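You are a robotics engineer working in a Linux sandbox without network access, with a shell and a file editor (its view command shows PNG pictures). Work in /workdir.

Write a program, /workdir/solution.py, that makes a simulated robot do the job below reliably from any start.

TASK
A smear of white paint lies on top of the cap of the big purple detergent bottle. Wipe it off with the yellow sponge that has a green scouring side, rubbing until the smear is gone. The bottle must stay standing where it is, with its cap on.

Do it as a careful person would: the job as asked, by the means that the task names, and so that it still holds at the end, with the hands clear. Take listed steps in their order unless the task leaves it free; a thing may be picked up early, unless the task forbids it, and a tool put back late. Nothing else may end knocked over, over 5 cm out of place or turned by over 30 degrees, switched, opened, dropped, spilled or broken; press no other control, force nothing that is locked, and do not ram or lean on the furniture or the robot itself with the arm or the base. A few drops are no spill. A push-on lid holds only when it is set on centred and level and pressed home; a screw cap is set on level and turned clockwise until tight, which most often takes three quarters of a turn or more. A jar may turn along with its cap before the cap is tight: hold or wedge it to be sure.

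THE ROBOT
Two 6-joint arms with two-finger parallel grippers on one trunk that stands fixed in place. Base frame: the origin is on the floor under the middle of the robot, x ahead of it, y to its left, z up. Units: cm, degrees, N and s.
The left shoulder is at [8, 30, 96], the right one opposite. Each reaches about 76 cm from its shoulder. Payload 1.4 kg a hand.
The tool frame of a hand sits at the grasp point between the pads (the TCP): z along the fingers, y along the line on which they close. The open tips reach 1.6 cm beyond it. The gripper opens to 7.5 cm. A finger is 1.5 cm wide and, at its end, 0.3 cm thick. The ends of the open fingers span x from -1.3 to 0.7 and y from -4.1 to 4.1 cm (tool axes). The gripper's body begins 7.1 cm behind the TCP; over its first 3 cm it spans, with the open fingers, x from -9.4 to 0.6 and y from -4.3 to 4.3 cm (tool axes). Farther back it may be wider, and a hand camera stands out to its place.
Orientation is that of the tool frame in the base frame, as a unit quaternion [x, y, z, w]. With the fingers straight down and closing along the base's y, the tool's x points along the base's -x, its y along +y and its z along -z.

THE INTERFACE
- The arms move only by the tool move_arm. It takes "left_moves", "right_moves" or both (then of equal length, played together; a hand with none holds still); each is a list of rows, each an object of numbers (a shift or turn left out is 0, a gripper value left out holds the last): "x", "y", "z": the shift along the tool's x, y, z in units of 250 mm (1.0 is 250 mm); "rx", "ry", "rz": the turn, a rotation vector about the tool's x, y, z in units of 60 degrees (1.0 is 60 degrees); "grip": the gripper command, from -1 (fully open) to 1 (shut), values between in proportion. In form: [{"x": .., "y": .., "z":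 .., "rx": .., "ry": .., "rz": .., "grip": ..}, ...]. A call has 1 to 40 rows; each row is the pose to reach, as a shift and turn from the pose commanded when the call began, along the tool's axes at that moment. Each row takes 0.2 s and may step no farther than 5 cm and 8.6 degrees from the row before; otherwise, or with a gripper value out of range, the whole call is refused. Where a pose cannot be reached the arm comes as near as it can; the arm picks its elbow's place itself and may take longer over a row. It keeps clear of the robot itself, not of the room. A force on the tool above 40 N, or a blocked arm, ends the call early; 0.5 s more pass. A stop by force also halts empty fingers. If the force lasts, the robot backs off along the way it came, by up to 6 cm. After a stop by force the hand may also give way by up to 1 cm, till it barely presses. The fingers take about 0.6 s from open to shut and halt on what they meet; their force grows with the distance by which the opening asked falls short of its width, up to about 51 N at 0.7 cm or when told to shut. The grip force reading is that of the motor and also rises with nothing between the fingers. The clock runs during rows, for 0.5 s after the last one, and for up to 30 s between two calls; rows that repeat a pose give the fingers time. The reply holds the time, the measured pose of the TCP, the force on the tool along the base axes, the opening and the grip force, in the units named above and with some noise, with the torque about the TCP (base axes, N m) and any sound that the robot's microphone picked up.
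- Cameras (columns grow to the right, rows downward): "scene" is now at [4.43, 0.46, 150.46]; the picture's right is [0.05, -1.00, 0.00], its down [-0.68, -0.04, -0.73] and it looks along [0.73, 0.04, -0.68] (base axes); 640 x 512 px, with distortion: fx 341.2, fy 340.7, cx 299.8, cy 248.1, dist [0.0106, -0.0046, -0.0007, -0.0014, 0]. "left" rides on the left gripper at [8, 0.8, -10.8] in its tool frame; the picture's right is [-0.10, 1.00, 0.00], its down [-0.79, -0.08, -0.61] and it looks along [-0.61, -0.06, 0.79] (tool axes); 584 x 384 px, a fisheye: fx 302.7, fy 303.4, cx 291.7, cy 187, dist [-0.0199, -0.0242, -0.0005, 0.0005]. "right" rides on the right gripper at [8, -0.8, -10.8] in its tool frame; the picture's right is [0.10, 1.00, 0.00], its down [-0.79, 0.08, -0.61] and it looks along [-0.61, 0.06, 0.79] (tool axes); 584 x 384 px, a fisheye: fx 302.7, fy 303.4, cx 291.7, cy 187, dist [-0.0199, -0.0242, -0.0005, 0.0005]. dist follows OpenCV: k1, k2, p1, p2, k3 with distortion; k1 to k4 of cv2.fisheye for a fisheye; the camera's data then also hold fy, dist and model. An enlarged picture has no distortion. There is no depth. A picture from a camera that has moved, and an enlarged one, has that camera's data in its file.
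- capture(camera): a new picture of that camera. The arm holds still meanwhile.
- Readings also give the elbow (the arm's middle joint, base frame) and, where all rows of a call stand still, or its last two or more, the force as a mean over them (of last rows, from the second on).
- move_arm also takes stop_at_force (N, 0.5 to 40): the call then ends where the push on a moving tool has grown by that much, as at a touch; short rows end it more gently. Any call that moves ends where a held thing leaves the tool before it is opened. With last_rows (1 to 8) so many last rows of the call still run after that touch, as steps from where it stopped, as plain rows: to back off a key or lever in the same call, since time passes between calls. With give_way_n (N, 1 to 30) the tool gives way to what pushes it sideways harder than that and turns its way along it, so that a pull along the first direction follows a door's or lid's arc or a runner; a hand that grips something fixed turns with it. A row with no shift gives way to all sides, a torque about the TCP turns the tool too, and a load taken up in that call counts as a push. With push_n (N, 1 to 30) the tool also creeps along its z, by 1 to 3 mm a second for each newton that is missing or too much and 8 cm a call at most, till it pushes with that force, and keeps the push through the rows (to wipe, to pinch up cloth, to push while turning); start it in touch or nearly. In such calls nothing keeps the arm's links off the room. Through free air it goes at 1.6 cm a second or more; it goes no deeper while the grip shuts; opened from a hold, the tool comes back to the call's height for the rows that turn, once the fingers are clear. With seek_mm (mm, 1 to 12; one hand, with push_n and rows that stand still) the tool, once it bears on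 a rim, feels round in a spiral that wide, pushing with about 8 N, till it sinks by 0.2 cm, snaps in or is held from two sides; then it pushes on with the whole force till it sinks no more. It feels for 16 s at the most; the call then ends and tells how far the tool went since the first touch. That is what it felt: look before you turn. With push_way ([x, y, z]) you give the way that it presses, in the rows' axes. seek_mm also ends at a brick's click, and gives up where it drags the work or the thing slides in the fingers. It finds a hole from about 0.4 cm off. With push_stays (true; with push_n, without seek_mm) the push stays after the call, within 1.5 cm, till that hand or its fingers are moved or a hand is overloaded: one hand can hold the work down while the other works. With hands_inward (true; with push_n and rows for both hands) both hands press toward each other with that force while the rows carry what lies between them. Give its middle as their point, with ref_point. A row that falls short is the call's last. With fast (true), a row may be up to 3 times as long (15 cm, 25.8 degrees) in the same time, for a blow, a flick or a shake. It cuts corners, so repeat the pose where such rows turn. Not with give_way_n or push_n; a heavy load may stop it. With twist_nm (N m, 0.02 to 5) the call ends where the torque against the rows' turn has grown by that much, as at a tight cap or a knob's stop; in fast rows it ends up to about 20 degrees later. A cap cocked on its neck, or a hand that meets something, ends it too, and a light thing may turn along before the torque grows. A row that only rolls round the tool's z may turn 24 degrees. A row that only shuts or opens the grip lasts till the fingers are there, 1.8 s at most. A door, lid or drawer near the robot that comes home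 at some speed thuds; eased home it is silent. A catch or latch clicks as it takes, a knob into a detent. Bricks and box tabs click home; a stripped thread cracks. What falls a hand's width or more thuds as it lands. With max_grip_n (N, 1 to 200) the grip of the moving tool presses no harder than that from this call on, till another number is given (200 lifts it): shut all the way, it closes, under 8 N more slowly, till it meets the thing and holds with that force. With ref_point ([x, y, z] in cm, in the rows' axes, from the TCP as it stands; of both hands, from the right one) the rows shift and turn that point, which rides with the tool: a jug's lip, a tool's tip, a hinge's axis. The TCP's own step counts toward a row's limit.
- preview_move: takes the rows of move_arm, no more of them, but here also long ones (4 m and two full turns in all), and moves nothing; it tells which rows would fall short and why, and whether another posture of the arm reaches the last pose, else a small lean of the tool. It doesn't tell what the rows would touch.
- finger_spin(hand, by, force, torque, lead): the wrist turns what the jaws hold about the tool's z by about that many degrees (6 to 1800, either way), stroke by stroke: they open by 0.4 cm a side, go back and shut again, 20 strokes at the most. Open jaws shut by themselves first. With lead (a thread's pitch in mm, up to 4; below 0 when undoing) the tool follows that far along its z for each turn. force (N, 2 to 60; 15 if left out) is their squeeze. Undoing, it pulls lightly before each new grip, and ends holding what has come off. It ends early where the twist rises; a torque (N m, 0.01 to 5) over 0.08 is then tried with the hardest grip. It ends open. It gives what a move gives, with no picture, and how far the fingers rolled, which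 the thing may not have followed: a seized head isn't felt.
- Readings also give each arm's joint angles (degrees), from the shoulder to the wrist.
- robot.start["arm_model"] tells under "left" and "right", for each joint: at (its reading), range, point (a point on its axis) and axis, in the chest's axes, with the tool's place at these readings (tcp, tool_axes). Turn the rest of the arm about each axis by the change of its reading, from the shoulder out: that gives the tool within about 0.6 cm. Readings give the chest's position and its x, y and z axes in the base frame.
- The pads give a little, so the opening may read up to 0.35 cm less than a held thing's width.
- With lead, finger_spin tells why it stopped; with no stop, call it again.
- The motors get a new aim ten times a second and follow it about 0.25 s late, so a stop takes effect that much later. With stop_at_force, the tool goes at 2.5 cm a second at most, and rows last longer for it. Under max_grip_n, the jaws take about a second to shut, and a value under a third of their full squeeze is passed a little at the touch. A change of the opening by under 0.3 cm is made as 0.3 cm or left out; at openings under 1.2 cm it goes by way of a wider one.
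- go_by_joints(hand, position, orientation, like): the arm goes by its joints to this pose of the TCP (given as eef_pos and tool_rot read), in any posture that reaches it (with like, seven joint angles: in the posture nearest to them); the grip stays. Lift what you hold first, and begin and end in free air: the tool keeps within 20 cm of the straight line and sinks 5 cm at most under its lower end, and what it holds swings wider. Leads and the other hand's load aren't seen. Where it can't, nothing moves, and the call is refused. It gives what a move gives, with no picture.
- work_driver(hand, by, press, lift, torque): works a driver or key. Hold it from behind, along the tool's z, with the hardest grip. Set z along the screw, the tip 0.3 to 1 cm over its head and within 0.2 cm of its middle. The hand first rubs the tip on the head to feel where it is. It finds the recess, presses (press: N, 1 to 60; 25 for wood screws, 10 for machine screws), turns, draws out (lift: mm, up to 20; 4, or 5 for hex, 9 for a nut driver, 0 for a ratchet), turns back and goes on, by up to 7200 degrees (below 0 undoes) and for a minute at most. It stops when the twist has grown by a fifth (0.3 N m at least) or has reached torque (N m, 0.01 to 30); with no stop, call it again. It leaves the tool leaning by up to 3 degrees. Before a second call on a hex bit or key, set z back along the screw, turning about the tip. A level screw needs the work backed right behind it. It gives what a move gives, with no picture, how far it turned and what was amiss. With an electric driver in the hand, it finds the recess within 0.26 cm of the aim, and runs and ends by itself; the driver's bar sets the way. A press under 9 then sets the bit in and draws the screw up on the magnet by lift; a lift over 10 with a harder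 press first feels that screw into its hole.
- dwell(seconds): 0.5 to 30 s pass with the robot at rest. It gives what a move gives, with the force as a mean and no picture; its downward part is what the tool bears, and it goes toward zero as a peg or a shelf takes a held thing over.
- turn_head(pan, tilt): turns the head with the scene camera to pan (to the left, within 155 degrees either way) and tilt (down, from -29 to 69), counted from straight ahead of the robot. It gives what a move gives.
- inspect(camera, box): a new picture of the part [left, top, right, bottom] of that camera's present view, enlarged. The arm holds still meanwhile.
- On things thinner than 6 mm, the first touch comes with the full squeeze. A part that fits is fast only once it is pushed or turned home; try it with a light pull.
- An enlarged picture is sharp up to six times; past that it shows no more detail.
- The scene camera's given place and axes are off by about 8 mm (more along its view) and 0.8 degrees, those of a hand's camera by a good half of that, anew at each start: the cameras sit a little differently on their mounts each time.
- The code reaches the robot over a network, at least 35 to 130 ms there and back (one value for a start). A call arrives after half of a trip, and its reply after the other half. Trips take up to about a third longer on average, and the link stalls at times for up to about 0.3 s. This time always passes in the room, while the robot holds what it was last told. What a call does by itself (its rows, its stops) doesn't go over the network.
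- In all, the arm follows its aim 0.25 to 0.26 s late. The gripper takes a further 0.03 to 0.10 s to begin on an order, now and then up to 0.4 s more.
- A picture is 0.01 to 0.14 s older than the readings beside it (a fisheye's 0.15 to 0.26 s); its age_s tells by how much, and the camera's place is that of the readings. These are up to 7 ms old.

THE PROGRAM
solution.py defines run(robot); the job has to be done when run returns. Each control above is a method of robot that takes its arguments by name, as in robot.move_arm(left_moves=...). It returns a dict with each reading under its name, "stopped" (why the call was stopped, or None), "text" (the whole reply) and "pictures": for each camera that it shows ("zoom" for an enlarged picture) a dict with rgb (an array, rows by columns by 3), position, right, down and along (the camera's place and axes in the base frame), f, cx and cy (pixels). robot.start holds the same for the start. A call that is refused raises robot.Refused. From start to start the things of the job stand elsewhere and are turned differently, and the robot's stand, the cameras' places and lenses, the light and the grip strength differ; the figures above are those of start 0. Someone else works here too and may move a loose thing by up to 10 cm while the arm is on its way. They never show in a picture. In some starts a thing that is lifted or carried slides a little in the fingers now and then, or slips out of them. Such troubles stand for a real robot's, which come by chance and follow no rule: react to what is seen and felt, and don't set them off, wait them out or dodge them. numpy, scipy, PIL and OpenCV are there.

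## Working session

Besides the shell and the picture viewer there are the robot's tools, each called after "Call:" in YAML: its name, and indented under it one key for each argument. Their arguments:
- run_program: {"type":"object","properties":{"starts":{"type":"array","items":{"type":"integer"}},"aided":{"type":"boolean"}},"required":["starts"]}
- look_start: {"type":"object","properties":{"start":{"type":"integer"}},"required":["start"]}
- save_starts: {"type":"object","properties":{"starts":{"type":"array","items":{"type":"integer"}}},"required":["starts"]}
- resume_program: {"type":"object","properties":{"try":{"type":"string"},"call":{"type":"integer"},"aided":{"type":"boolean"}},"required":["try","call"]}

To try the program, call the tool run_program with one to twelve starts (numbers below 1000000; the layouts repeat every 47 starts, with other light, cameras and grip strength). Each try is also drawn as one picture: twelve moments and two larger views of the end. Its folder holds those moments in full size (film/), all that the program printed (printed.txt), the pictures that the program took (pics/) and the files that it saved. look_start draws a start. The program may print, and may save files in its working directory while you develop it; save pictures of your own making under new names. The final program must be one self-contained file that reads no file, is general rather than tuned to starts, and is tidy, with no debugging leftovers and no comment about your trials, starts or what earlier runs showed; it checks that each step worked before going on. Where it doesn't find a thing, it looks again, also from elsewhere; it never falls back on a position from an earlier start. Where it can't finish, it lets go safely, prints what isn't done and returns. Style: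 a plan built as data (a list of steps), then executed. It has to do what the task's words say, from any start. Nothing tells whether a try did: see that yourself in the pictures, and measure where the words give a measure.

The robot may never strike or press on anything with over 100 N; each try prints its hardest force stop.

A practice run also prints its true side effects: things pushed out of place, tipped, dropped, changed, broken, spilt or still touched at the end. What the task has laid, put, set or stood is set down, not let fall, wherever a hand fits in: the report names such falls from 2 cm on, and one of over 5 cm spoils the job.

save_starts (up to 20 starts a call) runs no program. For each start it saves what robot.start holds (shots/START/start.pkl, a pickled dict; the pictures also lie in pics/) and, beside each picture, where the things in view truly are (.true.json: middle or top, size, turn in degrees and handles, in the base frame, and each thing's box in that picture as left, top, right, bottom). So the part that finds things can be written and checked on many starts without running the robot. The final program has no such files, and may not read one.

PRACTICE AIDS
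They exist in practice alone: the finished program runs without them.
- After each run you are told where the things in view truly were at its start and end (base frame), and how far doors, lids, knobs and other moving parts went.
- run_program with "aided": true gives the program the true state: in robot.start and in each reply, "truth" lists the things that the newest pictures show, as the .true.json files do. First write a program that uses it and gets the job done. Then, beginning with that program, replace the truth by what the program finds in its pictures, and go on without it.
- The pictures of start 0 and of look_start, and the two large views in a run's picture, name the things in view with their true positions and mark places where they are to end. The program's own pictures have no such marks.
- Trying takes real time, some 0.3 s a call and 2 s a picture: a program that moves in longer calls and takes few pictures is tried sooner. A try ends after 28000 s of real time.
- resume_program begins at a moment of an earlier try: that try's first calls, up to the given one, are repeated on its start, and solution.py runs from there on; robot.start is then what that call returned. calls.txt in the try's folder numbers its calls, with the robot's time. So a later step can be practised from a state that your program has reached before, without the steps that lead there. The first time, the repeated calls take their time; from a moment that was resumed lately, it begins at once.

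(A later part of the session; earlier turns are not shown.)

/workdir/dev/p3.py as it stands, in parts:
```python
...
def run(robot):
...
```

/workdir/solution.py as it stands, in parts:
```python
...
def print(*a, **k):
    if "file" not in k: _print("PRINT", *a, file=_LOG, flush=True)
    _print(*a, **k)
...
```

```bash
cd /workdir/dev; cat mk.sh; ./mk.sh; wc /workdir/solution.py; cat p1.py
```

```text
#!/bin/bash
cd /workdir/dev; cat p1.py p2.py p3.py "$@" > ../solution.py; python3 -m py_compile ../solution.py
 1030  5505 44010 /workdir/solution.py
"""Wipe the paint off the detergent bottle's cap with the sponge.

The cap is within reach of a nearly level hand only, and a level hand can take the sponge flat
only at the counter's front edge, where its camera hangs clear.  So the left hand brings the sponge
to that edge, the right hand takes it there and rubs the cap, and the sponge goes back the same way.

Units are cm and degrees, in the base frame.  The head camera gives the layout; each hand makes
its last approach by its own camera, because its readings are a centimetre or two off.
"""
import re
from collections import Counter, namedtuple
from itertools import product

import cv2
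import numpy as np
from scipy.optimize import least_squares
from scipy.spatial.transform import Rotation

# Sizes of the things.
SPONGE = np.array([9.4, 6.4, 3.25])
SCOURER = 0.83
CAP_RADIUS, CAP_HEIGHT = 2.8, 4.0
BOTTLE_RADIUS, BOTTLE_HEIGHT = 8.5, 28.6
USUAL_COUNTER_HEIGHT = 90.0

# The arms: link lengths, joint ranges, and the outline of an open finger in the tool frame.
UPPER_ARM, FOREARM, WRIST, PALM, CRANK, ELBOW_KINK = 26.4, 25.23, 7.39, 16.65, 4.35, 13.76
JOINT_LOW = np.array([-148, -88, -99, 2, -88, 2, -118])
JOINT_HIGH = np.array([173, 118, 99, 175, 88, 178, 118])
FINGER = np.array([[0.37, 4.7, -1.0], [0.62, 3.95, 1.6], [0.47, 3.75, 1.6],
                   [-0.43, 3.75, 1.55], [-2.18, 3.75, -0.5]])
FINGERTIP = np.array([0.4, 0.0, 1.6])
OPEN = 7.5
HOLDING_FORCE = 2.0
MOST_ROWS = 40

UP = np.array([0.0, 0.0, 1.0])
FLAT = np.array([1.0, 1.0, 0.0])


class Trouble(Exception):
    """A step did not come out as it should."""


# ---------------------------------------------------------------- geometry

def norm(v):
    return float(np.linalg.norm(v))


def unit(v):
    return np.asarray(v, float) / max(norm(v), 1e-9)


def wrap(angle, period=360):
    return (angle + period / 2) % period - period / 2


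def toward(heading):
    return np.array([np.cos(np.radians(heading)), np.sin(np.radians(heading)), 0.0])


def heading_of(v):
    return float(np.degrees(np.arctan2(v[1], v[0])))


def rotation(degrees):
    return Rotation.from_rotvec(np.asarray(degrees, float), degrees=True).as_matrix()


def turn_of(R):
    return Rotation.from_matrix(R).as_rotvec(degrees=True)


def aim(heading, pitch, roll=0):
    """Tool axes with the fingers toward heading and pitched below level; at no roll the camera is underneath."""
    return rotation(heading * UP) @ rotation([0, 90 + pitch, 0]) @ rotation([0, 0, roll])


def backed(pose, back, up=0.0):
    return pose[0] - back * pose[1][:, 2] + up * UP, pose[1]


def between(a, b, step=3.0, turn=7.0):
    """Poses along the straight line from pose a to pose b, without a."""
    swivel = turn_of(a[1].T @ b[1])
    n = int(max(1, np.ceil(norm(b[0] - a[0]) / step), np.ceil(norm(swivel) / turn)))
    return [(a[0] + (b[0] - a[0]) * k / n, a[1] @ rotation(swivel * k / n)) for k in range(1, n + 1)]


# ---------------------------------------------------------------- pictures

def lens(cam):
    K = np.array([[cam["f"], 0, cam["cx"]], [0, cam.get("fy", cam["f"]), cam["cy"]], [0, 0, 1.0]])
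    axes = np.array([cam["right"], cam["down"], cam["along"]], float)
    return K, np.array(cam.get("dist", np.zeros(4)), float), axes


def project(cam, points):
    points = np.asarray(points, float)
    K, k, axes = lens(cam)
    d = (points.reshape(-1, 3) - cam["position"]) @ axes.T
    if cam.get("model") == "fisheye":
        r = np.hypot(d[:, 0], d[:, 1]) + 1e-9
        t = np.minimum(np.arctan2(r, d[:, 2]), 1.4)
        xy = d[:, :2] * (t * np.polyval([*k[::-1], 1], t * t) / r)[:, None]
    else:
        xy = d[:, :2] / np.maximum(d[:, 2:], 1e-3)
        q = np.minimum((xy ** 2).sum(1), 3)
        xy = xy * (1 + k[0] * q + k[1] * q * q)[:, None]
    return (xy * np.diag(K)[:2] + K[:2, 2]).reshape(points.shape[:-1] + (2,))


def rays(cam, pixels):
    K, k, axes = lens(cam)
    model = cv2.fisheye if cam.get("model") == "fisheye" else cv2
    xy = model.undistortPoints(np.asarray(pixels, float).reshape(-1, 1, 2), K, k).reshape(-1, 2)
    d = np.c_[xy, np.ones(len(xy))] @ axes
    return d / np.linalg.norm(d, axis=1, keepdims=True)


def at_height(cam, pixel, z):
    d = rays(cam, pixel)[0]
    return cam["position"] + d * (z - cam["position"][2]) / min(d[2], -1e-3)


def pick_pixels(image, pixels):
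    pixels = pixels.astype(np.float32)
    return cv2.remap(image, pixels[..., 0], pixels[..., 1], cv2.INTER_LINEAR)


def colour_cast(cam):
    if "cast" in cam:
        return cam["cast"]
    p = cam["rgb"][::4, ::4].reshape(-1, 3).astype(float)
    top = p.max(1)
    grey = p[(top > 70) & (top < 245) & (p.min(1) > 0.72 * top)]
    return np.median(grey / grey.mean(1, keepdims=True), axis=0) if len(grey) > 200 else np.ones(3)


def facing(cam, point, radius, size=400):
    """The picture redrawn upright and undistorted, showing the given radius around a point."""
    along = unit(point - cam["position"])
    right = unit(np.cross(along, UP))
    down = np.cross(along, right)
    f = size / 2 / min(radius / norm(point - cam["position"]), 1.2)
    u, v = np.meshgrid(*[(np.arange(size) - size / 2) / f] * 2)
    sights = cam["position"] + along + u[..., None] * right + v[..., None] * down
    return dict(rgb=pick_pixels(cam["rgb"], project(cam, sights)), cast=colour_cast(cam),
                position=cam["position"], right=right, down=down, along=along,
                f=f, cx=size / 2, cy=size / 2)


def excess(a, b):
    return (a - b) / (a + b + 10)


def colours(cam, blur=1.2):
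    r, g, b = cv2.split(cv2.GaussianBlur((cam["rgb"] / colour_cast(cam)).astype(np.float32), (0, 0), blur))
    not_red, not_blue = excess(g, r), excess(g, b)
    green_in_glare = (not_red > 0.08) & (not_red < 0.25) & (not_blue > -0.015)
    green = (not_red > 0.05) & (not_blue > 0.035) | green_in_glare
    yellow = (not_blue > 0.2) & (not_red > -0.36 * not_blue) & ~green
    return dict(green=green, yellow=yellow, purple=(not_blue < -0.06) & (not_red < -0.02))


def grow(mask, k):
    return cv2.dilate(mask.astype(np.uint8), cv2.getStructuringElement(cv2.MORPH_ELLIPSE, (2 * k + 1,) * 2)) > 0


def shrink(mask, k):
    return ~grow(~mask, k)


def blobs(mask, least):
    """The connected parts of a mask, largest first."""
    _, labels, stats, _ = cv2.connectedComponentsWithStats(mask.astype(np.uint8))
    return [labels == i for i in np.argsort(-stats[:, 4]) if i and stats[i, 4] >= least]


def middle(mask):
    return np.argwhere(mask).mean(0)[::-1]


def outline(view, mask, skip=False, step=4):
    """Pixels along a mask's border, other than at the picture's rim or where skip is set."""
    skip = skip | grow(view["rgb"].max(2) == 0, 4)
    chains = cv2.findContours(mask.astype(np.uint8), cv2.RETR_EXTERNAL, cv2.CHAIN_APPROX_NONE)[0]
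    p = np.vstack(chains)[::step, 0] if chains else np.zeros((0, 2), int)
    return p[~skip[p[:, 1], p[:, 0]]].astype(float)


def silhouette(view, solid):
    mask = np.zeros(view["rgb"].shape[:2], np.uint8)
    corners = np.clip(project(view, solid), -5e3, 5e3).round().astype(np.int32)
    cv2.fillConvexPoly(mask, cv2.convexHull(corners), 1)
    return mask > 0


def off_silhouette(view, solid, pixels):
    """How far pixels lie outside the silhouette of a convex solid."""
    uv = project(view, solid)
    hull = uv[cv2.convexHull(uv.astype(np.float32), returnPoints=False)[:, 0]]
    edge = np.roll(hull, -1, 0) - hull
    normal = np.c_[edge[:, 1], -edge[:, 0]] / (np.linalg.norm(edge, axis=1, keepdims=True) + 1e-12)
    return (pixels @ normal.T - (normal * hull).sum(1)).max(1)


def fit_pose(misfit, p, R, spread):
    """The pose near (p, R) with the least misfit, and the share of the outline that it explains."""
    def pose(x):
        return p + x[:3], rotation(x[3:]) @ R

    def cost(x, soft, stiffness):
        return np.r_[soft * np.arcsinh(misfit(*pose(x)) / soft), x / spread * np.repeat([1, stiffness], 3)]

    x = np.zeros(6)
    for stage in ((5.0, 300), (2.0, 8), (0.6, 1)):
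        x = least_squares(cost, x, args=stage, x_scale=[1, 1, 1, 10, 10, 10], max_nfev=25).x
    return (*pose(x), float(np.mean(abs(misfit(*pose(x))) < 3.5)))


def rounded_slab(low, high, length, width, corner, bevels):
    """Points on a box with rounded corners and bevelled lower and upper edges."""
    a = np.radians(np.linspace(0, 90, 5 if corner < 1 else 13))
    under, over = bevels
    rings = [(low, under), (low + 0.3 * under, 0.3 * under), (low + under, 0),
             (high - over, 0), (high - 0.3 * over, 0.3 * over), (high, over)]
    return np.unique(np.vstack([
        np.c_[sx * (length / 2 - corner + (corner - inset) * np.cos(a)),
              sy * (width / 2 - corner + (corner - inset) * np.sin(a)), np.full(len(a), z)]
        for z, inset in rings for sx in (1, -1) for sy in (1, -1)]).round(4), axis=0)


# ---------------------------------------------------------------- finding the things

HALF = SPONGE / 2
SEAM = HALF[2] - SCOURER
SPONGE_SOLID = rounded_slab(-HALF[2], HALF[2], *SPONGE[:2], 0.75, (0.15, 0.25))
GREEN_SOLID = rounded_slab(SEAM, HALF[2], *SPONGE[:2], 0.75, (0.0, 0.25))
YELLOW_SOLID = rounded_slab(-HALF[2], SEAM, *SPONGE[:2], 0.75, (0.15, 0.0))
CAP_SOLID = rounded_slab(-CAP_HEIGHT, 0, 2 * CAP_RADIUS, 2 * CAP_RADIUS, CAP_RADIUS, (0.0, 0.2))
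LIES = {"green up": np.eye(3), "yellow up": rotation([180, 0, 0]),
        "on its side": rotation([90, 0, 0]), "on its end": rotation([0, 90, 0])}


class Sponge(namedtuple("Sponge", "p R lie")):
    """The sponge's middle, its axes (length, width, toward the green side) and how it lies."""

    @property
    def ground(self):
        """Axes of its footprint: along, across, up."""
        return self.R @ LIES[self.lie].T

    @property
    def heading(self):
        return heading_of(self.ground[:, 0])

    @property
    def height(self):
        return float(abs(LIES[self.lie][2]) @ SPONGE)

    @property
    def end(self):
        """The point near the top of the end that faces the robot."""
        return self.p - HALF[0] * toward(wrap(self.heading, 180)) + SEAM * UP


def sponge_spots(cam, counter):
    """Places on the counter where a wide picture shows something like the sponge, best first."""
    c = colours(cam, 0.6)
    spots = []
    for mask in blobs(shrink(grow(c["green"] | c["yellow"], 1), 1), 30)[:25]:
        p = at_height(cam, middle(mask), counter + 2)
        area = mask.sum() * ((p - cam["position"]) @ cam["along"] / cam["f"]) ** 2
        yellow = c["yellow"][mask].mean()
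        if 12 < area < 130 and yellow > 0.03 and 25 < p[0] < 100 and abs(p[1]) < 75:
            spots.append((abs(np.log(area / 60)) + (yellow > 0.97), p))
    return [p for _, p in sorted(spots, key=lambda spot: spot[0])]


def sponge_mask(view, c):
    n = len(view["rgb"])
    core = np.hypot(*(np.indices((n, n)) - n / 2)) < n / 4.5
    parts = [m for m in blobs(shrink(grow(c["green"] | c["yellow"], 2), 2), n * n / 400)
             if (m & core).any() and (m & c["yellow"]).any()]
    return max(parts, key=lambda m: (m & core).sum(), default=None)


def green_in_front(cam, p, R):
    return (cam["position"] - p) @ R[:, 2] > SEAM


def likeness(view, c, mask, p, R):
    """How well a sponge at this pose matches the mask and its two colours, from 0 to 1."""
    whole = silhouette(view, SPONGE_SOLID @ R.T + p) & (view["rgb"].max(2) > 0)
    if green_in_front(view, p, R):
        green = silhouette(view, GREEN_SOLID @ R.T + p)
    else:
        green = ~silhouette(view, YELLOW_SOLID @ R.T + p)
    return (whole & mask & (green == c["green"])).sum() / max((whole | mask).sum(), 1)


def guess_sponge(cam, spot, counter):
    """A rough pose for the sponge near a spot, from trying each way that it can lie."""
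    view = facing(cam, spot, 9, 120)
    c = colours(view, 0.6)
    mask = sponge_mask(view, c)
    if mask is None:
        return None
    guesses = []
    for lie, R in LIES.items():
        p = at_height(view, middle(mask), counter + abs(R[2]) @ HALF)
        guesses += [Sponge(p, rotation(yaw * UP) @ R, lie)
                    for yaw in range(0, 180 if lie.endswith("up") else 360, 15)]
    return max(guesses, key=lambda s: likeness(view, c, mask, s.p, s.R))


def fit_sponge(cam, guess, tilt=4.0):
    """The sponge's exact pose near a guess, or None."""
    view = facing(cam, guess.p, 8.5)
    c = colours(view)
    mask = sponge_mask(view, c)
    if mask is None:
        return None
    rim = outline(view, mask)
    seam = outline(view, c["green"] & mask, ~grow(c["yellow"] & mask, 3) | ~shrink(mask, 4))
    if len(rim) < 30:
        return None
    layer = GREEN_SOLID if green_in_front(cam, guess.p, guess.R) else YELLOW_SOLID

    def misfit(p, R):
        return np.r_[off_silhouette(view, SPONGE_SOLID @ R.T + p, rim),
                     off_silhouette(view, layer @ R.T + p, seam)]

    p, R, share = fit_pose(misfit, guess.p, guess.R, [6, 6, 6, tilt, tilt, 90])
    seen = Sponge(p, R, guess.lie)
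    level = seen.ground[2, 2] > np.cos(np.radians(12))
    return seen if level and share > 0.7 and likeness(view, c, mask, p, R) > 0.75 else None


def lined_up(view, solid, p, mask):
    """The place p shifted across the view till the solid's top there is on the top of a mask."""
    scale = view["f"] / norm(p - view["position"])
    y, x = np.nonzero(mask)
    crown = x[y < y.min() + CAP_RADIUS * scale]
    uv = project(view, solid + p)
    sideways = (crown.min() + crown.max() - uv[:, 0].min() - uv[:, 0].max()) / 2
    return p + (sideways * view["right"] + (y.min() - uv[:, 1].min()) * view["down"]) / scale


def fit_end(cam, sponge):
    """Where a camera below the counter's top sees the sponge's near end, or None.

    Only the yellow is used, and not its foot, which the counter hides."""
    view = facing(cam, sponge.end, 9)
    c = colours(view)
    solid = YELLOW_SOLID @ sponge.R.T + sponge.p - sponge.end
    for mask in blobs(grow(shrink(c["yellow"], 2), 2), 800)[:2]:
        foot = mask & ~np.roll(mask, -6, 0) & np.roll(mask, 6, 1) & np.roll(mask, -6, 1)
        rim = outline(view, mask, grow(foot, 7), step=2)
        if len(rim) > 50:
            p, _, share = fit_pose(lambda p, R: off_silhouette(view, solid @ R.T + p, rim),
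                                   lined_up(view, solid, sponge.end, mask), np.eye(3), [3, 3, 3, 3, 2, 2])
            if share > 0.8:
                return p
    return None


def cap_spot(cam, counter):
    """Roughly where a wide picture shows the top of the largest purple thing."""
    for mask in blobs(colours(cam, 0.6)["purple"], 800)[:1]:
        pixels = np.argwhere(mask)[:, ::-1]
        top = pixels[np.argsort(-rays(cam, pixels)[:, 2])[:12]]
        if top[:, 1].min() > 3:
            p = at_height(cam, top.mean(0), counter + BOTTLE_HEIGHT)
            return p - CAP_RADIUS * unit((p - cam["position"]) * FLAT)
    return None


def fit_cap(cam, guess, tilt=4.0):
    """The middle of the cap's top near a guess, or None."""
    for _ in range(2):
        view = facing(cam, guess - UP, 6.5)
        parts = blobs(shrink(grow(colours(view, 1.6)["purple"], 4), 4), 3000)
        if not parts:
            return None
        guess = lined_up(view, CAP_SOLID, guess, parts[0])
    from_above = cam["position"][2] > guess[2] + 5
    rim = outline(view, parts[0], step=3)
    rim = rim[rim[:, 1] < project(view, guess - (1.8 if from_above else 2.8) * UP)[1]]
    if len(rim) < 30:
        return None
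    p, _, share = fit_pose(lambda p, R: off_silhouette(view, CAP_SOLID @ R.T + p, rim),
                           guess, np.eye(3), [6, 6, 6, tilt, tilt, 1])
    return p if share > 0.75 else None


def paint_on(cam, cap):
    """The share of the cap's top that is paler than its wall, and by how much it is so on average."""
    rgb = cv2.GaussianBlur((cam["rgb"] / colour_cast(cam)).astype(np.float32), (0, 0), 1.0)
    pallor = rgb[..., 1] / (rgb[..., 2] + 1)
    x, y = np.meshgrid(*[np.linspace(-1, 1, 60) * (CAP_RADIUS - 0.5)] * 2)
    front = CAP_RADIUS * unit((cam["position"] - cap) * FLAT)
    wall = pick_pixels(pallor, project(cam, cap + front + np.stack([0 * x, y / 2, x / 3 - 2], -1)))
    top = pick_pixels(pallor, project(cam, cap + np.stack([x, y, 0 * x], -1)))
    top = top[np.hypot(x, y) < CAP_RADIUS - 0.5] - np.median(wall)
    return float(np.mean(top > 0.13)), float(top.mean())


def fit_edge(cam, point):
    """The point of the counter's front edge beside this one: a bright bevel over a darker face."""
    grey = np.log(cam["rgb"].mean(2).astype(np.float32) + 5)
    x, y = np.meshgrid(np.arange(7, -7, -0.05), np.arange(-9, 9, 0.2), indexing="ij")
    best = (0.0, None)
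    for slope in np.arange(-0.1, 0.101, 0.01):
        strip = pick_pixels(grey, project(cam, point + np.stack([x + slope * y, y, 0 * x], -1)))
        shade = np.median(strip, axis=1)
        for i in range(10, len(shade) - 26):
            score = shade[i - 2:i + 1].mean() - 0.3 * shade[i - 10:i - 5].mean() - 0.7 * shade[i + 6:i + 26].max()
            if score > best[0] and shade[i - 10:i + 26].min() > 3.5:
                best = (score, point + [x[i, 0], 0, 0])
    return best[1] if best[0] > 0.025 else None


def fit_mount(cam, p, R):
    """How far from their place (tool axes) a hand's camera sees the open fingers, or None."""
    grey = np.log(cv2.GaussianBlur(cam["rgb"].mean(2).astype(np.float32), (0, 0), 1.0) + 10)
    points, normals = [], []
    for side in (1, -1):
        corners = p + (FINGER * [1, side, 1]) @ R.T
        for a, b, n in zip(corners, corners[1:], (10, 3, 3, 10)):
            along = unit(project(cam, b) - project(cam, a))
            points += [a + (b - a) * (k + 0.5) / n for k in range(n)]
            normals += [side * np.array([-along[1], along[0]])] * n
    points, normals, shift = np.array(points), np.array(normals), np.zeros(3)
    for n, step, gap in ((12, 0.15, 3.0), (4, 0.06, 1.5), (3, 0.02, 1.0)):
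        shifts = shift + np.stack(np.meshgrid(*[np.arange(-n, n + 1) * step] * 3), -1).reshape(-1, 3)
        uv = project(cam, points + (shifts @ R.T)[:, None])
        contrast = pick_pixels(grey, uv + gap * normals) - pick_pixels(grey, uv - gap * normals)
        score = np.clip(contrast, -0.2, 0.5).mean(1)
        shift = shifts[score.argmax()]
    return shift if score.max() > 0.25 else None
```

```bash
cd /workdir/dev; cat p2.py
```

```text
# ---------------------------------------------------------------- the arms

def shoulder(side):
    return np.array([6.0, 30.0 if side == "left" else -30.0, 96.0])


def posture(side, p, R):
    """Joint angles for a tool pose, and about how many cm remain before the reach or a range ends."""
    sign = 1 if side == "left" else -1
    z = R[:, 2]
    wrist = p - PALM * z - CRANK * R[:, 0] - shoulder(side)
    azimuth = heading_of(wrist)
    out, across = toward(azimuth), toward(azimuth + 90)
    dip = wrap(np.degrees(np.arctan2(z @ out, z[2])) - 120) + 120
    link = rotation(dip * across) @ UP
    x = np.cross(across, link)
    roll = np.degrees(np.arctan2(R[:, 0] @ np.cross(z, x), R[:, 0] @ x))
    span = wrist - WRIST * link - 2 * out
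    bend = np.arccos(np.clip((span @ span - UPPER_ARM ** 2 - FOREARM ** 2) / (2 * UPPER_ARM * FOREARM), -1, 1))
    lean = np.degrees(np.arctan2(span @ out, span[2])
                      - np.arctan2(FOREARM * np.sin(bend), UPPER_ARM + FOREARM * np.cos(bend)))
    elbow = np.degrees(bend) + ELBOW_KINK
    swing = np.degrees(np.arcsin(np.clip(z @ across, -1, 1)))
    q = np.array([-sign * azimuth, lean, 0, elbow, dip - lean - elbow, 90 + sign * swing, -sign * roll])
    return q, min(UPPER_ARM + FOREARM - norm(span), np.minimum(q - JOINT_LOW, JOINT_HIGH - q).min() / 3)


class Hand:
    """One arm. Its poses are true ones, as far as its camera has told them from the readings."""

    def __init__(self, robot, side):
        self.robot, self.side = robot, side
        self.mount = np.zeros(3)
        self.parked = True
        self.leeway = 1.0
        self.offset = np.zeros(3), np.eye(3)
        self.note(robot.start)
        self.command = self.goal = self.reading

    def note(self, reply):
        self.reading = (np.array(reply[f"{self.side}_eef_pos"], float),
                        Rotation.from_quat(reply[f"{self.side}_tool_rot"]).as_matrix())
        self.width = reply[f"{self.side}_gripper_width"]
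        self.squeeze = reply[f"{self.side}_finger_force"]

    @property
    def pose(self):
        return self.reading[0] + self.offset[0], self.offset[1] @ self.reading[1]

    @property
    def holds(self):
        return self.squeeze > HOLDING_FORCE

    def as_read(self, p, R):
        return p - self.offset[0], self.offset[1].T @ R

    def shortfall(self, p, R):
        """The shift toward the shoulder, mostly none, that brings a command within reach."""
        inward = unit((shoulder(self.side) - p) * FLAT)
        for pull in np.arange(0, 4, 0.1):
            if posture(self.side, p + pull * inward, R)[1] > 0.15:
                return pull * inward
        raise Trouble(f"the {self.side} hand cannot reach {p.round()}")

    def take_in(self, reply):
        """Note a move's reply. False if it was cut short as if the sponge had left, though it is still held."""
        self.note(reply)
        self.parked = False
        if reply["stopped"] or "out of reach" in reply["text"]:
            self.command, self.goal = self.reading, self.pose
        if reply["stopped"] and not ("left the tool" in reply["stopped"] and self.holds):
            raise Trouble(f"the {self.side} arm {reply['stopped']}")
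        return not reply["stopped"]

    def send(self, poses):
        """One call's worth of poses. Gives how many of them were passed."""
        p0, R0 = self.command
        rows = []
        for goal in poses:
            p, R = p0 + goal[0] - self.goal[0], R0 @ self.goal[1].T @ goal[1]
            pulled = self.shortfall(p, R)
            numbers = np.r_[R0.T @ (p + pulled - p0) / 25, turn_of(R0.T @ R) / 60]
            rows.append(dict(zip(("x", "y", "z", "rx", "ry", "rz"), numbers.tolist())))
        reply = self.robot.move_arm(**{f"{self.side}_moves": rows})
        self.command, self.goal = (p + pulled, R), (goal[0] + pulled, goal[1])
        if self.take_in(reply):
            return len(poses)
        row = re.search(r"row (\d+)", reply["stopped"])
        return int(row[1]) - 1 if row else 0

    def play(self, poses):
        for _ in range(len(poses) // MOST_ROWS + 12):
            poses = poses[self.send(poses[:MOST_ROWS]):]
            if not poses:
                return
            poses = between(self.goal, poses[0], step=1.5) + poses[1:]
        raise Trouble(f"the sponge keeps slipping in the {self.side} hand")

    def go(self, p, R=None, step=3.0, rest=0):
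        target = p, self.goal[1] if R is None else R
        self.play(between(self.goal, target, step) + [target] * rest)

    def shift(self, by, step=3.0, rest=0):
        self.go(self.goal[0] + by, step=step, rest=rest)

    def settle(self):
        """Make up for what sag and friction have left between the goal and the pose."""
        goal = self.goal
        for _ in range(2):
            if norm(self.pose[0] - goal[0]) > 0.6:
                self.goal = self.pose
                self.go(*goal, step=1.0, rest=1)

    def swing(self, p, R):
        """Go by the joints through free air. The way bulges away from the shoulder."""
        p, R = self.as_read(p, R)
        p = p + self.shortfall(p + UP, R)
        reply = self.robot.go_by_joints(hand=self.side, position=p.tolist(),
                                        orientation=Rotation.from_matrix(R).as_quat().tolist(),
                                        like=posture(self.side, p, R)[0].tolist())
        self.take_in(reply)
        self.command, self.goal = self.reading, self.pose

    def grip(self, width):
        self.take_in(self.robot.move_arm(**{f"{self.side}_moves": [{"grip": 1 - 2 * width / OPEN}]}))

    def take_hold(self):
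        self.grip(GRIP_WIDTH)
        self.check_hold()

    def let_go(self):
        for _ in range(3):
            if self.width > OPEN - 0.3:
                return
            self.grip(OPEN)
        raise Trouble(f"the {self.side} hand does not open")

    def check_hold(self):
        if not self.holds:
            raise Trouble(f"the {self.side} hand does not hold the sponge")

    def park(self):
        self.swing(*PARKED[self.side])
        self.parked = True

    def picture(self):
        cam = dict(self.robot.capture(camera=self.side)["pictures"][self.side])
        (p, R), tilt = self.reading, self.offset[1]
        cam["position"] = self.pose[0] + tilt @ (cam["position"] - R @ self.mount - p)
        cam.update({axis: tilt @ cam[axis] for axis in ("right", "down", "along")})
        return cam

    def look_for(self, name, fit, known):
        """What fit finds near a known place in this hand's picture, if need be from farther off and higher."""
        for attempt in range(3):
            if attempt:
                self.go(*backed(self.goal, 1.5, 1.2), step=1.0, rest=1)
            seen = fit(self.picture(), known)
            if seen is not None:
                return seen
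        raise Trouble(f"{name} is not where it was")

    def relocate(self, seen, known, most, turn=np.eye(3)):
        """Correct the pose by a point that the camera has seen elsewhere than it is known to be."""
        shift, tilt = known + turn @ (self.pose[0] - seen) - self.reading[0], turn @ self.offset[1]
        if max(norm((seen - known) * FLAT) / most, norm(shift) / 6, norm(turn_of(tilt)) / 16) > self.leeway:
            self.leeway += 0.15
            raise Trouble(f"the {self.side} hand finds things moved")
        self.offset = shift, tilt
        self.goal = self.pose

    def forget(self):
        self.offset = np.zeros(3), np.eye(3)
        self.goal = self.pose
```

```bash
cd /workdir/dev; cat p3.py
```

```text
# ---------------------------------------------------------------- the job

PARKED = {"left": (np.array([36.0, 39.0, 100.0]), aim(0, 80)),
          "right": (np.array([34.0, -34.0, 100.0]), aim(0, 80))}
GAZES = [(15, 50), (-15, 45), (35, 55), (0, 62), (0, 30)]
HAND_OUTLINE = np.array([[x, side * y, z] for side in (1, -1) for x, y, z in
                         [(0, 4.3, 1.6), (-9.4, 4.3, -7.1), (0.6, 4.3, -7.1), (10, 3, -11), (-4, 4, -22)]])
LEVEL = 5.0             # the right hand's pitch while it has the sponge
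GRIP_WIDTH = 4.5        # a harder squeeze folds the sponge
ENOUGH_ROOM = 1.0
FIRST_LOOK, NEXT_LOOK = 4.0, 1.8    # a hand that finds a thing farther off than this finds it moved
OVAL = np.array([1.3, 2.4, 0.0])    # the widest stroke is short across the bottle, which rocks that way
SMALL_OVALS_FIRST = (0.25, 0.25, 0.3, 0.3, 0.4, 0.5, 0.6, 0.7, 0.8, 0.9, 1)   # wide ones would push wet paint off
WIDE_OVALS = (0.8, 1, 1)
RIM_LEAN = 5.0
CLEAN = 0.003           # share of the cap's top that may still look pale

# Two spread fingertips can turn the sponge; a hand rolled on its side reaches farther but only pulls.
Touch = namedtuple("Touch", "pitch roll width beyond")
SPREAD = Touch(43, 0, 4.2, -0.3)
ROLLED = [Touch(28, roll, 1.3, 0.5) for roll in (60, -60)]


def lying(p, heading, counter, lie="green up"):
    sponge = Sponge(np.array(p, float), rotation(heading * UP) @ LIES[lie], lie)
    sponge.p[2] = counter + sponge.height / 2
    return sponge


def pinch(sponge, flip, pitch, back):
    """The tool pose that takes the sponge by its width from above."""
    heading = sponge.heading + flip
    return sponge.p - back * toward(heading) + (sponge.height / 2 - 0.9) * UP, aim(heading, pitch)


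def fingertip_path(sponge, touch, turn, shift):
    """The left hand's poses with the fingertips on the sponge's top, as it turns and shifts."""
    azimuth = heading_of(sponge.p - shoulder("left"))
    poses = []
    for share in np.linspace(0, 1, 15):
        R = aim(azimuth + (share - 0.5) * turn, touch.pitch, touch.roll)
        tips = sponge.p + sponge.height / 2 * UP + touch.beyond * toward(azimuth) + share * shift
        poses.append((tips - R @ FINGERTIP, R))
    return poses


class Job:
    def __init__(self, robot):
        self.robot = robot
        self.left, self.right = Hand(robot, "left"), Hand(robot, "right")
        self.wide = robot.start["pictures"]["scene"]
        self.counter = self.edge = self.cap = self.stand = self.dock = self.sponge = self.home = self.hold = None
        self.paint = self.haze = 1.0

    # Looking with the head camera.

    def zoom(self, point, power=6):
        size = np.array(self.wide["rgb"].shape[1::-1])
        half = size / power / 2
        centre = np.clip(project(self.wide, point), half, size - half)
        box = [int(v) for v in np.r_[centre - half, centre + half]]
        return self.robot.inspect(camera="scene", box=box)["pictures"]["zoom"]

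    def search(self, name, sight):
        """What sight finds in the present view or, failing that, with the head turned elsewhere."""
        for gaze in [None, *GAZES]:
            if gaze:
                self.robot.turn_head(pan=gaze[0], tilt=gaze[1])
            self.wide = self.robot.capture(camera="scene")["pictures"]["scene"]
            found = sight()
            if found is not None:
                return found
        raise Trouble(f"{name} is not to be seen")

    def sight_sponge(self):
        counter = self.counter or USUAL_COUNTER_HEIGHT
        for spot in sponge_spots(self.wide, counter)[:3]:
            cam = self.zoom(spot)
            guess = guess_sponge(cam, spot, counter)
            seen = guess and fit_sponge(cam, guess, tilt=1.0)
            if seen:
                self.counter = self.counter or seen.p[2] - seen.height / 2
                p = at_height(cam, project(cam, seen.p), self.counter + seen.height / 2)
                return lying(p, seen.heading, self.counter, seen.lie)
        return None

    def sight_cap(self):
        spot = cap_spot(self.wide, self.counter)
        if spot is None:
            return None
        cam = self.zoom(spot)
        cap = fit_cap(cam, spot, tilt=1.0)
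        return None if cap is None else (cap, *paint_on(cam, cap))

    def sight_edge(self):
        for before in (13, 23, 6):
            point = np.array([self.cap[0] - before, (self.cap[1] + self.sponge.p[1]) / 2, self.counter])
            edge = fit_edge(self.zoom(point, 4), point)
            if edge is not None:
                return edge[0]
        return None

    def find_sponge(self):
        self.sponge = self.search("the sponge", self.sight_sponge)

    def find_cap(self):
        self.cap, self.paint, self.haze = self.search("the cap", self.sight_cap)

    # Moving the sponge about with the left hand.

    def room(self, poses):
        """The cm that the left hand has to spare at these poses, in its reach and from the bottle."""
        outline = np.vstack([HAND_OUTLINE @ R.T + p for p, R in poses])
        clear = np.linalg.norm((outline - self.cap) * FLAT, axis=1).min() - BOTTLE_RADIUS
        return min(clear + 1, *(posture("left", *self.left.as_read(*pose))[1] for pose in poses))

    def best_pinch(self, target):
        """The room left by the best way to lift the sponge over to a target, and its two poses."""
        def room(pose):
            return self.room([pose, backed(pose, 0, 3), backed(pose, 9, 3)])

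        ways = []
        for pitch in (47, 60, 75):
            for back in (1.0, 2.5):
                take, lay = (max((pinch(s, flip, pitch, back) for flip in (0, 180)), key=room)
                             for s in (self.sponge, target))
                ways.append((min(room(take), room(lay)), take, lay))
        return max(ways, key=lambda way: min(way[0], 4))

    def close_in(self, pose, width, gaps):
        """Bring the left hand toward a pose at the sponge, correcting it by a look from each gap."""
        hand, known = self.left, self.sponge
        hand.swing(*backed(pose, gaps[0] + 1.5, 3))
        if width < OPEN:
            hand.grip(width)
        for gap in gaps:
            hand.go(*backed(pose, gap), step=1.5, rest=1)
            seen = hand.look_for("the sponge", fit_sponge, known)
            hand.relocate(seen.p, known.p, FIRST_LOOK if gap == gaps[0] else NEXT_LOOK, known.R @ seen.R.T)
        self.home = self.home or known

    def lift_over(self, take, lay):
        """Take the sponge at one pose and lay it down at another."""
        hand = self.left
        self.close_in(take, OPEN, gaps=(7.5, 4.5))
        hand.go(*take, step=1.0)
        hand.settle()
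        hand.take_hold()
        hand.shift(3.5 * UP, step=1.5)
        hand.go(*backed(lay, 0, 3.5), step=2.0)
        hand.check_hold()
        hand.go(*lay, step=1.0, rest=1)
        hand.settle()
        self.leave_left()
        self.find_sponge()

    def slide(self, ways):
        """Press on the sponge, turn it and shift it, in the first of these ways that there is room for."""
        hand = self.left
        for way in ways:
            path = fingertip_path(self.sponge, *way)
            if self.room([backed(path[0], 0, 1), path[-1]]) > 0.3:
                break
        else:
            return False
        self.close_in(path[0], way[0].width, gaps=(6.5,))
        hand.go(*backed(path[0], 0, 1), step=1.0)
        hand.go(*backed(path[0], 0, -2), step=0.6, rest=1)
        hand.play([backed(pose, 0, -2) for pose in path + path[-1:]])
        hand.shift(6 * UP, step=1.5)
        self.leave_left()
        self.find_sponge()
        return True

    def way_home(self):
        """The shift and the turn that would bring the sponge back to where it first lay."""
        return self.home.p - self.sponge.p, wrap(self.home.heading - self.sponge.heading, 180)

    def is_home(self, cm, degrees):
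        off, askew = self.way_home()
        return norm(off) < cm and abs(askew) < degrees

    def lift_home(self):
        """Lay the sponge as near to its first place and heading as there is room for."""
        inward = unit((shoulder("left") - self.home.p) * FLAT)
        for turn, nearer in sorted(product(range(-90, 91, 10), (0, 1.5, 3, 4.2, 7)),
                                   key=lambda choice: abs(choice[0]) + 8 * choice[1]):
            target = lying(self.home.p + nearer * inward, self.home.heading + turn, self.counter)
            room, take, lay = self.best_pinch(target)
            if room > ENOUGH_ROOM:
                return self.lift_over(take, lay)

    def leave_left(self):
        """Set down what the left hand holds, and park it."""
        hand = self.left
        if hand.holds and hand.pose[0][2] > self.counter + self.sponge.height:
            hand.go(hand.pose[0] * FLAT + (self.counter + self.sponge.height - 1) * UP, step=1.0, rest=1)
        hand.let_go()
        if hand.pose[0][2] < self.counter + 9:
            hand.go(*backed(hand.goal, 4), step=0.7, rest=1)
            hand.go(*backed(hand.goal, 3, 3), step=1.5)
        hand.park()

    # Carrying the sponge with the right hand.

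    def over_cap(self, height, back=0.0, aside=0.0):
        """The right hand's pose with the sponge's underside so high over the cap."""
        heading = heading_of(self.cap - shoulder("right"))
        p = self.cap + (height + self.hold[0][2] - self.counter) * UP
        return p - back * toward(heading) + aside * toward(heading - 90), aim(heading, LEVEL)

    def way_up(self):
        """Poses that lead from where the right hand took the sponge up past the bottle's shoulder."""
        return [backed(self.hold, 0, 4), backed(self.hold, 0, 14), self.over_cap(4, back=5, aside=-10)]

    def stroke(self, press, size, angle):
        """The pose at an angle round an oval on the cap, leaning the sponge onto the rim on that side."""
        p, R = self.over_cap(-press)
        lean = rotation(size * RIM_LEAN * toward(angle + 90))
        return self.cap + lean @ (p + size * OVAL * toward(angle) - self.cap), lean @ R

    def scrub(self, press, sizes):
        """Land gently, rub one clockwise oval for each size, and move aside to bare the cap."""
        hand = self.right
        hand.go(*self.over_cap(2))
        hand.go(*self.over_cap(-press), step=0.12)
        turns = np.arange(1, 10 * len(sizes) + 11) / 10
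        widths = np.interp(turns, range(len(sizes) + 2), [0, *sizes, 0])
        hand.play([self.stroke(press, width, -360 * turn) for width, turn in zip(widths, turns)])
        hand.go(*self.over_cap(3), step=1.0)
        hand.go(*self.over_cap(3, back=2, aside=9), rest=1)
        hand.check_hold()

    def leave_right(self):
        """Lay what the right hand holds where it took it, and park it by a straight way before the bottle."""
        hand = self.right
        if hand.pose[0][2] > self.cap[2] - 2:
            hand.go(hand.goal[0] * FLAT + self.over_cap(3.5)[0][2] * UP)
            hand.go(*self.way_up()[2])
        if hand.pose[0][2] > self.counter + 17:
            hand.go(*self.way_up()[1])
        if hand.holds:
            hand.go(*self.way_up()[0])
            hand.go(*backed(self.hold, 0, -0.5), step=1.0, rest=1)
        hand.let_go()
        p, R = hand.goal
        hand.shift(-np.clip(p[0] - self.dock.p[0] + 11, 0, 11) * unit(R[:, 2] * FLAT), step=0.7)
        hand.go(hand.goal[0] * FLAT + (self.counter + 12) * UP)
        hand.go(*PARKED["right"])
        hand.park()

    def withdraw(self):
        """After trouble, lay down what the hands hold and park them. False if an arm does not come clear."""
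        for hand, leave in ((self.right, self.leave_right), (self.left, self.leave_left)):
            for _ in range(3):
                try:
                    if not hand.parked and self.dock:
                        leave()
                    hand.forget()
                    break
                except (Trouble, self.robot.Refused) as trouble:
                    print(f"Could not draw the {hand.side} hand back: {trouble}")
            else:
                return False
        return True

    # The steps.

    def prepare(self):
        for hand in (self.left, self.right):
            mount = fit_mount(self.robot.start["pictures"][hand.side], *hand.reading)
            hand.go(hand.goal[0] * FLAT + (PARKED[hand.side][0][2] - 2) * UP)
            hand.park()
            if mount is None:
                mount = fit_mount(hand.picture(), *hand.reading)
            if mount is not None:
                hand.mount = mount

    def survey(self):
        self.find_sponge()
        self.find_cap()
        self.stand = self.cap if self.stand is None else self.stand
        self.edge = self.edge or self.search("the counter's edge", self.sight_edge)
        beside = np.clip(self.sponge.p[1] - self.cap[1], 16.5, 19)
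        self.dock = lying([self.edge + 5.2, self.cap[1] + beside, 0], 10, self.counter)

    def bring(self):
        for _ in range(8):
            if self.sponge.height > SPONGE[2]:
                raise Trouble(f"the sponge stands {self.sponge.lie}")
            off = self.sponge.p - self.dock.p
            if -1.2 < off[0] < 1.6 and abs(off[1]) < 4 and abs(wrap(self.sponge.heading - 10, 180)) < 15:
                return
            room, take, lay = self.best_pinch(self.dock)
            if room > ENOUGH_ROOM:
                self.lift_over(take, lay)
                continue
            inward = unit((shoulder("left") - self.sponge.p) * FLAT)
            askew = wrap(heading_of(inward) - self.sponge.heading, 180)
            pull = (2 if abs(askew) > 45 else 4) * inward
            if not self.slide([(SPREAD, np.clip(askew, -most, most), pull) for most in (60, 40)]
                              + [(touch, 0, 6 * inward) for touch in ROLLED]):
                raise Trouble("the left hand cannot get at the sponge")
        raise Trouble("the sponge does not come to the edge")

    def take(self):
        hand, heading = self.right, wrap(self.sponge.heading, 180)
        p, R, ahead = self.sponge.p + 0.1 * UP, aim(heading, LEVEL), toward(heading)
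        hand.go(p - 13 * ahead + 10 * UP, R)
        hand.go(p - 13 * ahead + 3 * UP, R, step=2.0)
        for gap, height, most in ((11.5, 3.0, FIRST_LOOK), (8.5, 0.7, NEXT_LOOK), (7, 0, NEXT_LOOK)):
            hand.go(p - gap * ahead + height * UP, R, step=1.0, rest=1)
            hand.relocate(hand.look_for("the sponge", fit_end, self.sponge), self.sponge.end, most)
        hand.go(p, R, step=1.0)
        self.hold = hand.pose
        hand.take_hold()

    def reach_cap(self):
        hand = self.right
        self.find_cap()
        for pose, step in zip(self.way_up(), (1.0, 2.5, 2.5)):
            hand.go(*pose, step=step)
        for height, back, most in ((3.5, 5.0, FIRST_LOOK), (2.5, 2.5, NEXT_LOOK)):
            hand.go(*self.over_cap(height, back), rest=2)
            hand.relocate(hand.look_for("the cap", fit_cap, self.cap), self.cap, most)
        hand.check_hold()

    def rub(self):
        press = 1.0
        for _ in range(10):
            paint, haze = self.paint, self.haze
            self.scrub(press, SMALL_OVALS_FIRST if paint > 0.4 else WIDE_OVALS)
            cap, self.paint, self.haze = self.search("the cap", self.sight_cap)
            if norm(cap - self.cap) > 2.5:
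                raise Trouble("the bottle has moved")
            if max(paint, self.paint) < CLEAN and haze - self.haze < 0.012:
                return
            if self.paint > max(CLEAN, 0.6 * paint):
                press = min(press + 0.5, 3.0)
        raise Trouble("paint is left on the cap")

    def lay_down(self):
        if not self.right.parked:
            self.leave_right()

    def put_back(self):
        if self.home is None:
            return
        self.find_sponge()
        if not self.is_home(3, 20):
            self.lift_home()
        for _ in range(3):
            off, askew = self.way_home()
            ways = [(SPREAD, np.clip(askew, -most, most), share * off)
                    for share in (1, 0.5, 0) for most in (60, 40, 25)]
            if self.is_home(4, 20) or not self.slide(ways):
                break
        if not self.is_home(5, 30):
            raise Trouble("it lies beside its place or askew")

    def verify_cap(self):
        self.find_cap()
        if self.paint > CLEAN:
            raise Trouble("paint is left on the cap")

    def verify_bottle(self):
        if norm(self.cap - self.stand) > 2.5:
            raise Trouble(f"it stands {norm(self.cap - self.stand):.0f} cm from its place")


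Step = namedtuple("Step", "name action again_from anyway", defaults=[False])
PLAN = [
    Step("get the hands ready", Job.prepare, Job.prepare),
    Step("find the sponge, the cap and the counter's edge", Job.survey, Job.survey),
    Step("bring the sponge to the edge", Job.bring, Job.survey),
    Step("take the sponge flat", Job.take, Job.survey),
    Step("carry the sponge over the cap", Job.reach_cap, Job.survey),
    Step("rub the paint off", Job.rub, Job.survey),
    Step("lay the sponge down", Job.lay_down, Job.lay_down),
    Step("put the sponge back in its place", Job.put_back, Job.put_back, anyway=True),
    Step("confirm that the cap is clean", Job.verify_cap, Job.survey),
    Step("confirm that the bottle has stayed in place", Job.verify_bottle, Job.verify_cap),
]
TRIES = 4


def run(robot):
    job = Job(robot)
    actions = [step.action for step in PLAN]
    failures, undone, index = Counter(), [], 0
    while index < len(PLAN):
        step = PLAN[index]
        index += 1
        if undone and not step.anyway:
            undone.append(step.name)
            continue
        try:
            step.action(job)
        except (Trouble, robot.Refused) as trouble:
            print(f"Could not {step.name}: {trouble}")
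            failures[step.name] += 1
            if not job.withdraw():
                undone += [rest.name for rest in PLAN[index - 1:]]
                break
            if failures[step.name] < TRIES:
                index = actions.index(step.again_from)
            else:
                undone.append(step.name)
    print("Not done: " + "; ".join(undone) if undone else "Done: the cap is clean and the sponge is put back.")
```

```bash
cd /workdir/dev; cp p1.py p1.bak; cp p3.py p3.bak
python3 - <<'E'
s=open('p3.py').read()
s=s.replace("GRIP_WIDTH = 4.5        # a harder squeeze folds the sponge\n","")
s=s.replace('Step = namedtuple("Step", "name action again_from anyway", defaults=[False])\n','# After trouble the plan goes on from again_from. Once a step is given up, only those marked anyway still run.\nStep = namedtuple("Step", "name action again_from anyway", defaults=[False])\n')
open('p3.py','w').write(s)
s=open('p1.py').read()
s=s.replace("OPEN = 7.5\n","OPEN = 7.5\nGRIP_WIDTH = 4.5        # a harder squeeze folds the sponge\n")
open('p1.py','w').write(s)
E
./mk.sh; awk 'length>120' ../solution.py; python3 -m pyflakes ../solution.py 2>&1 | head; grep -n "open(\|truth\|pickle" ../solution.py; tail -5 ../solution.py; cat ends.py; cat brief.sh
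python3 - <<'E'
for n in range(300000,300024): print(n, n%47, end=' | ')
E
```

```text
python3.13: No module named pyflakes
            if failures[step.name] < TRIES:
                index = actions.index(step.again_from)
            else:
                undone.append(step.name)
    print("Not done: " + "; ".join(undone) if undone else "Done: the cap is clean and the sponge is put back.")
import sys,glob
from PIL import Image,ImageDraw
ds=sys.argv[1:];W=220;cols=6
M=Image.new('RGB',(W*cols,W*((len(ds)+cols-1)//cols)))
for k,d in enumerate(ds):
    f=sorted(glob.glob(d+'/pics/*_zoom.png'),key=lambda f:int(f.split('/')[-1].split('_')[0]))[-1]
    im=Image.open(f).convert('RGB').crop((170,150,470,450)).resize((W,W),Image.LANCZOS);ImageDraw.Draw(im).text((3,3),d.split('/')[-1],fill=(255,0,0))
    M.paste(im,(k%cols*W,k//cols*W))
M.save('/workdir/dev/m.jpg',quality=92)
#!/bin/bash
# one short line per event of the given runs
for d in "$@"; do echo "## $d"; python3 - $d/log.txt <<'PY'
import sys,re
out=[];last=None
for l in open(sys.argv[1]):
    l=l.strip()
    if l.startswith('== ') and 'scrub' not in l: out.append(l[3:])
    elif 'scrub' in l: out.append('s'+l.split()[2])
    elif l.startswith('paint'): out.append('p'+l.split()[1][1:5]+'/'+l.split()[3][1:])
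    elif l.startswith('STOP') and 'left the tool' in l: out.append('!gave'+l[l.rindex('['):].replace(' ',''))
    elif l.startswith('PRINT Done'): out.append('DONE')
    elif l.startswith(('STOP','SHORT','PRINT','Trace')): out.append('\n  !'+l[:110]+'\n ')
    elif 'None' in l: out.append('!'+l)
    elif 'inspect' in l and 'SPONGE' in l:
        m=re.search(r'SPONGE (\[.*?\] -?\d+) top (\S+)',l);t=m.group(1).replace(', 91.6]',']').replace(' ','',2)
        if t!=last and not re.search(r',1[12]\d\.\d\]',t): out.append(t)
        last=t
print(' '.join(out)[:900])
PY
done
300000 46 | 300001 0 | 300002 1 | 300003 2 | 300004 3 | 300005 4 | 300006 5 | 300007 6 | 300008 7 | 300009 8 | 300010 9 | 300011 10 | 300012 11 | 300013 12 | 300014 13 | 300015 14 | 300016 15 | 300017 16 | 300018 17 | 300019 18 | 300020 19 | 300021 20 | 300022 21 | 300023 22 | 
```

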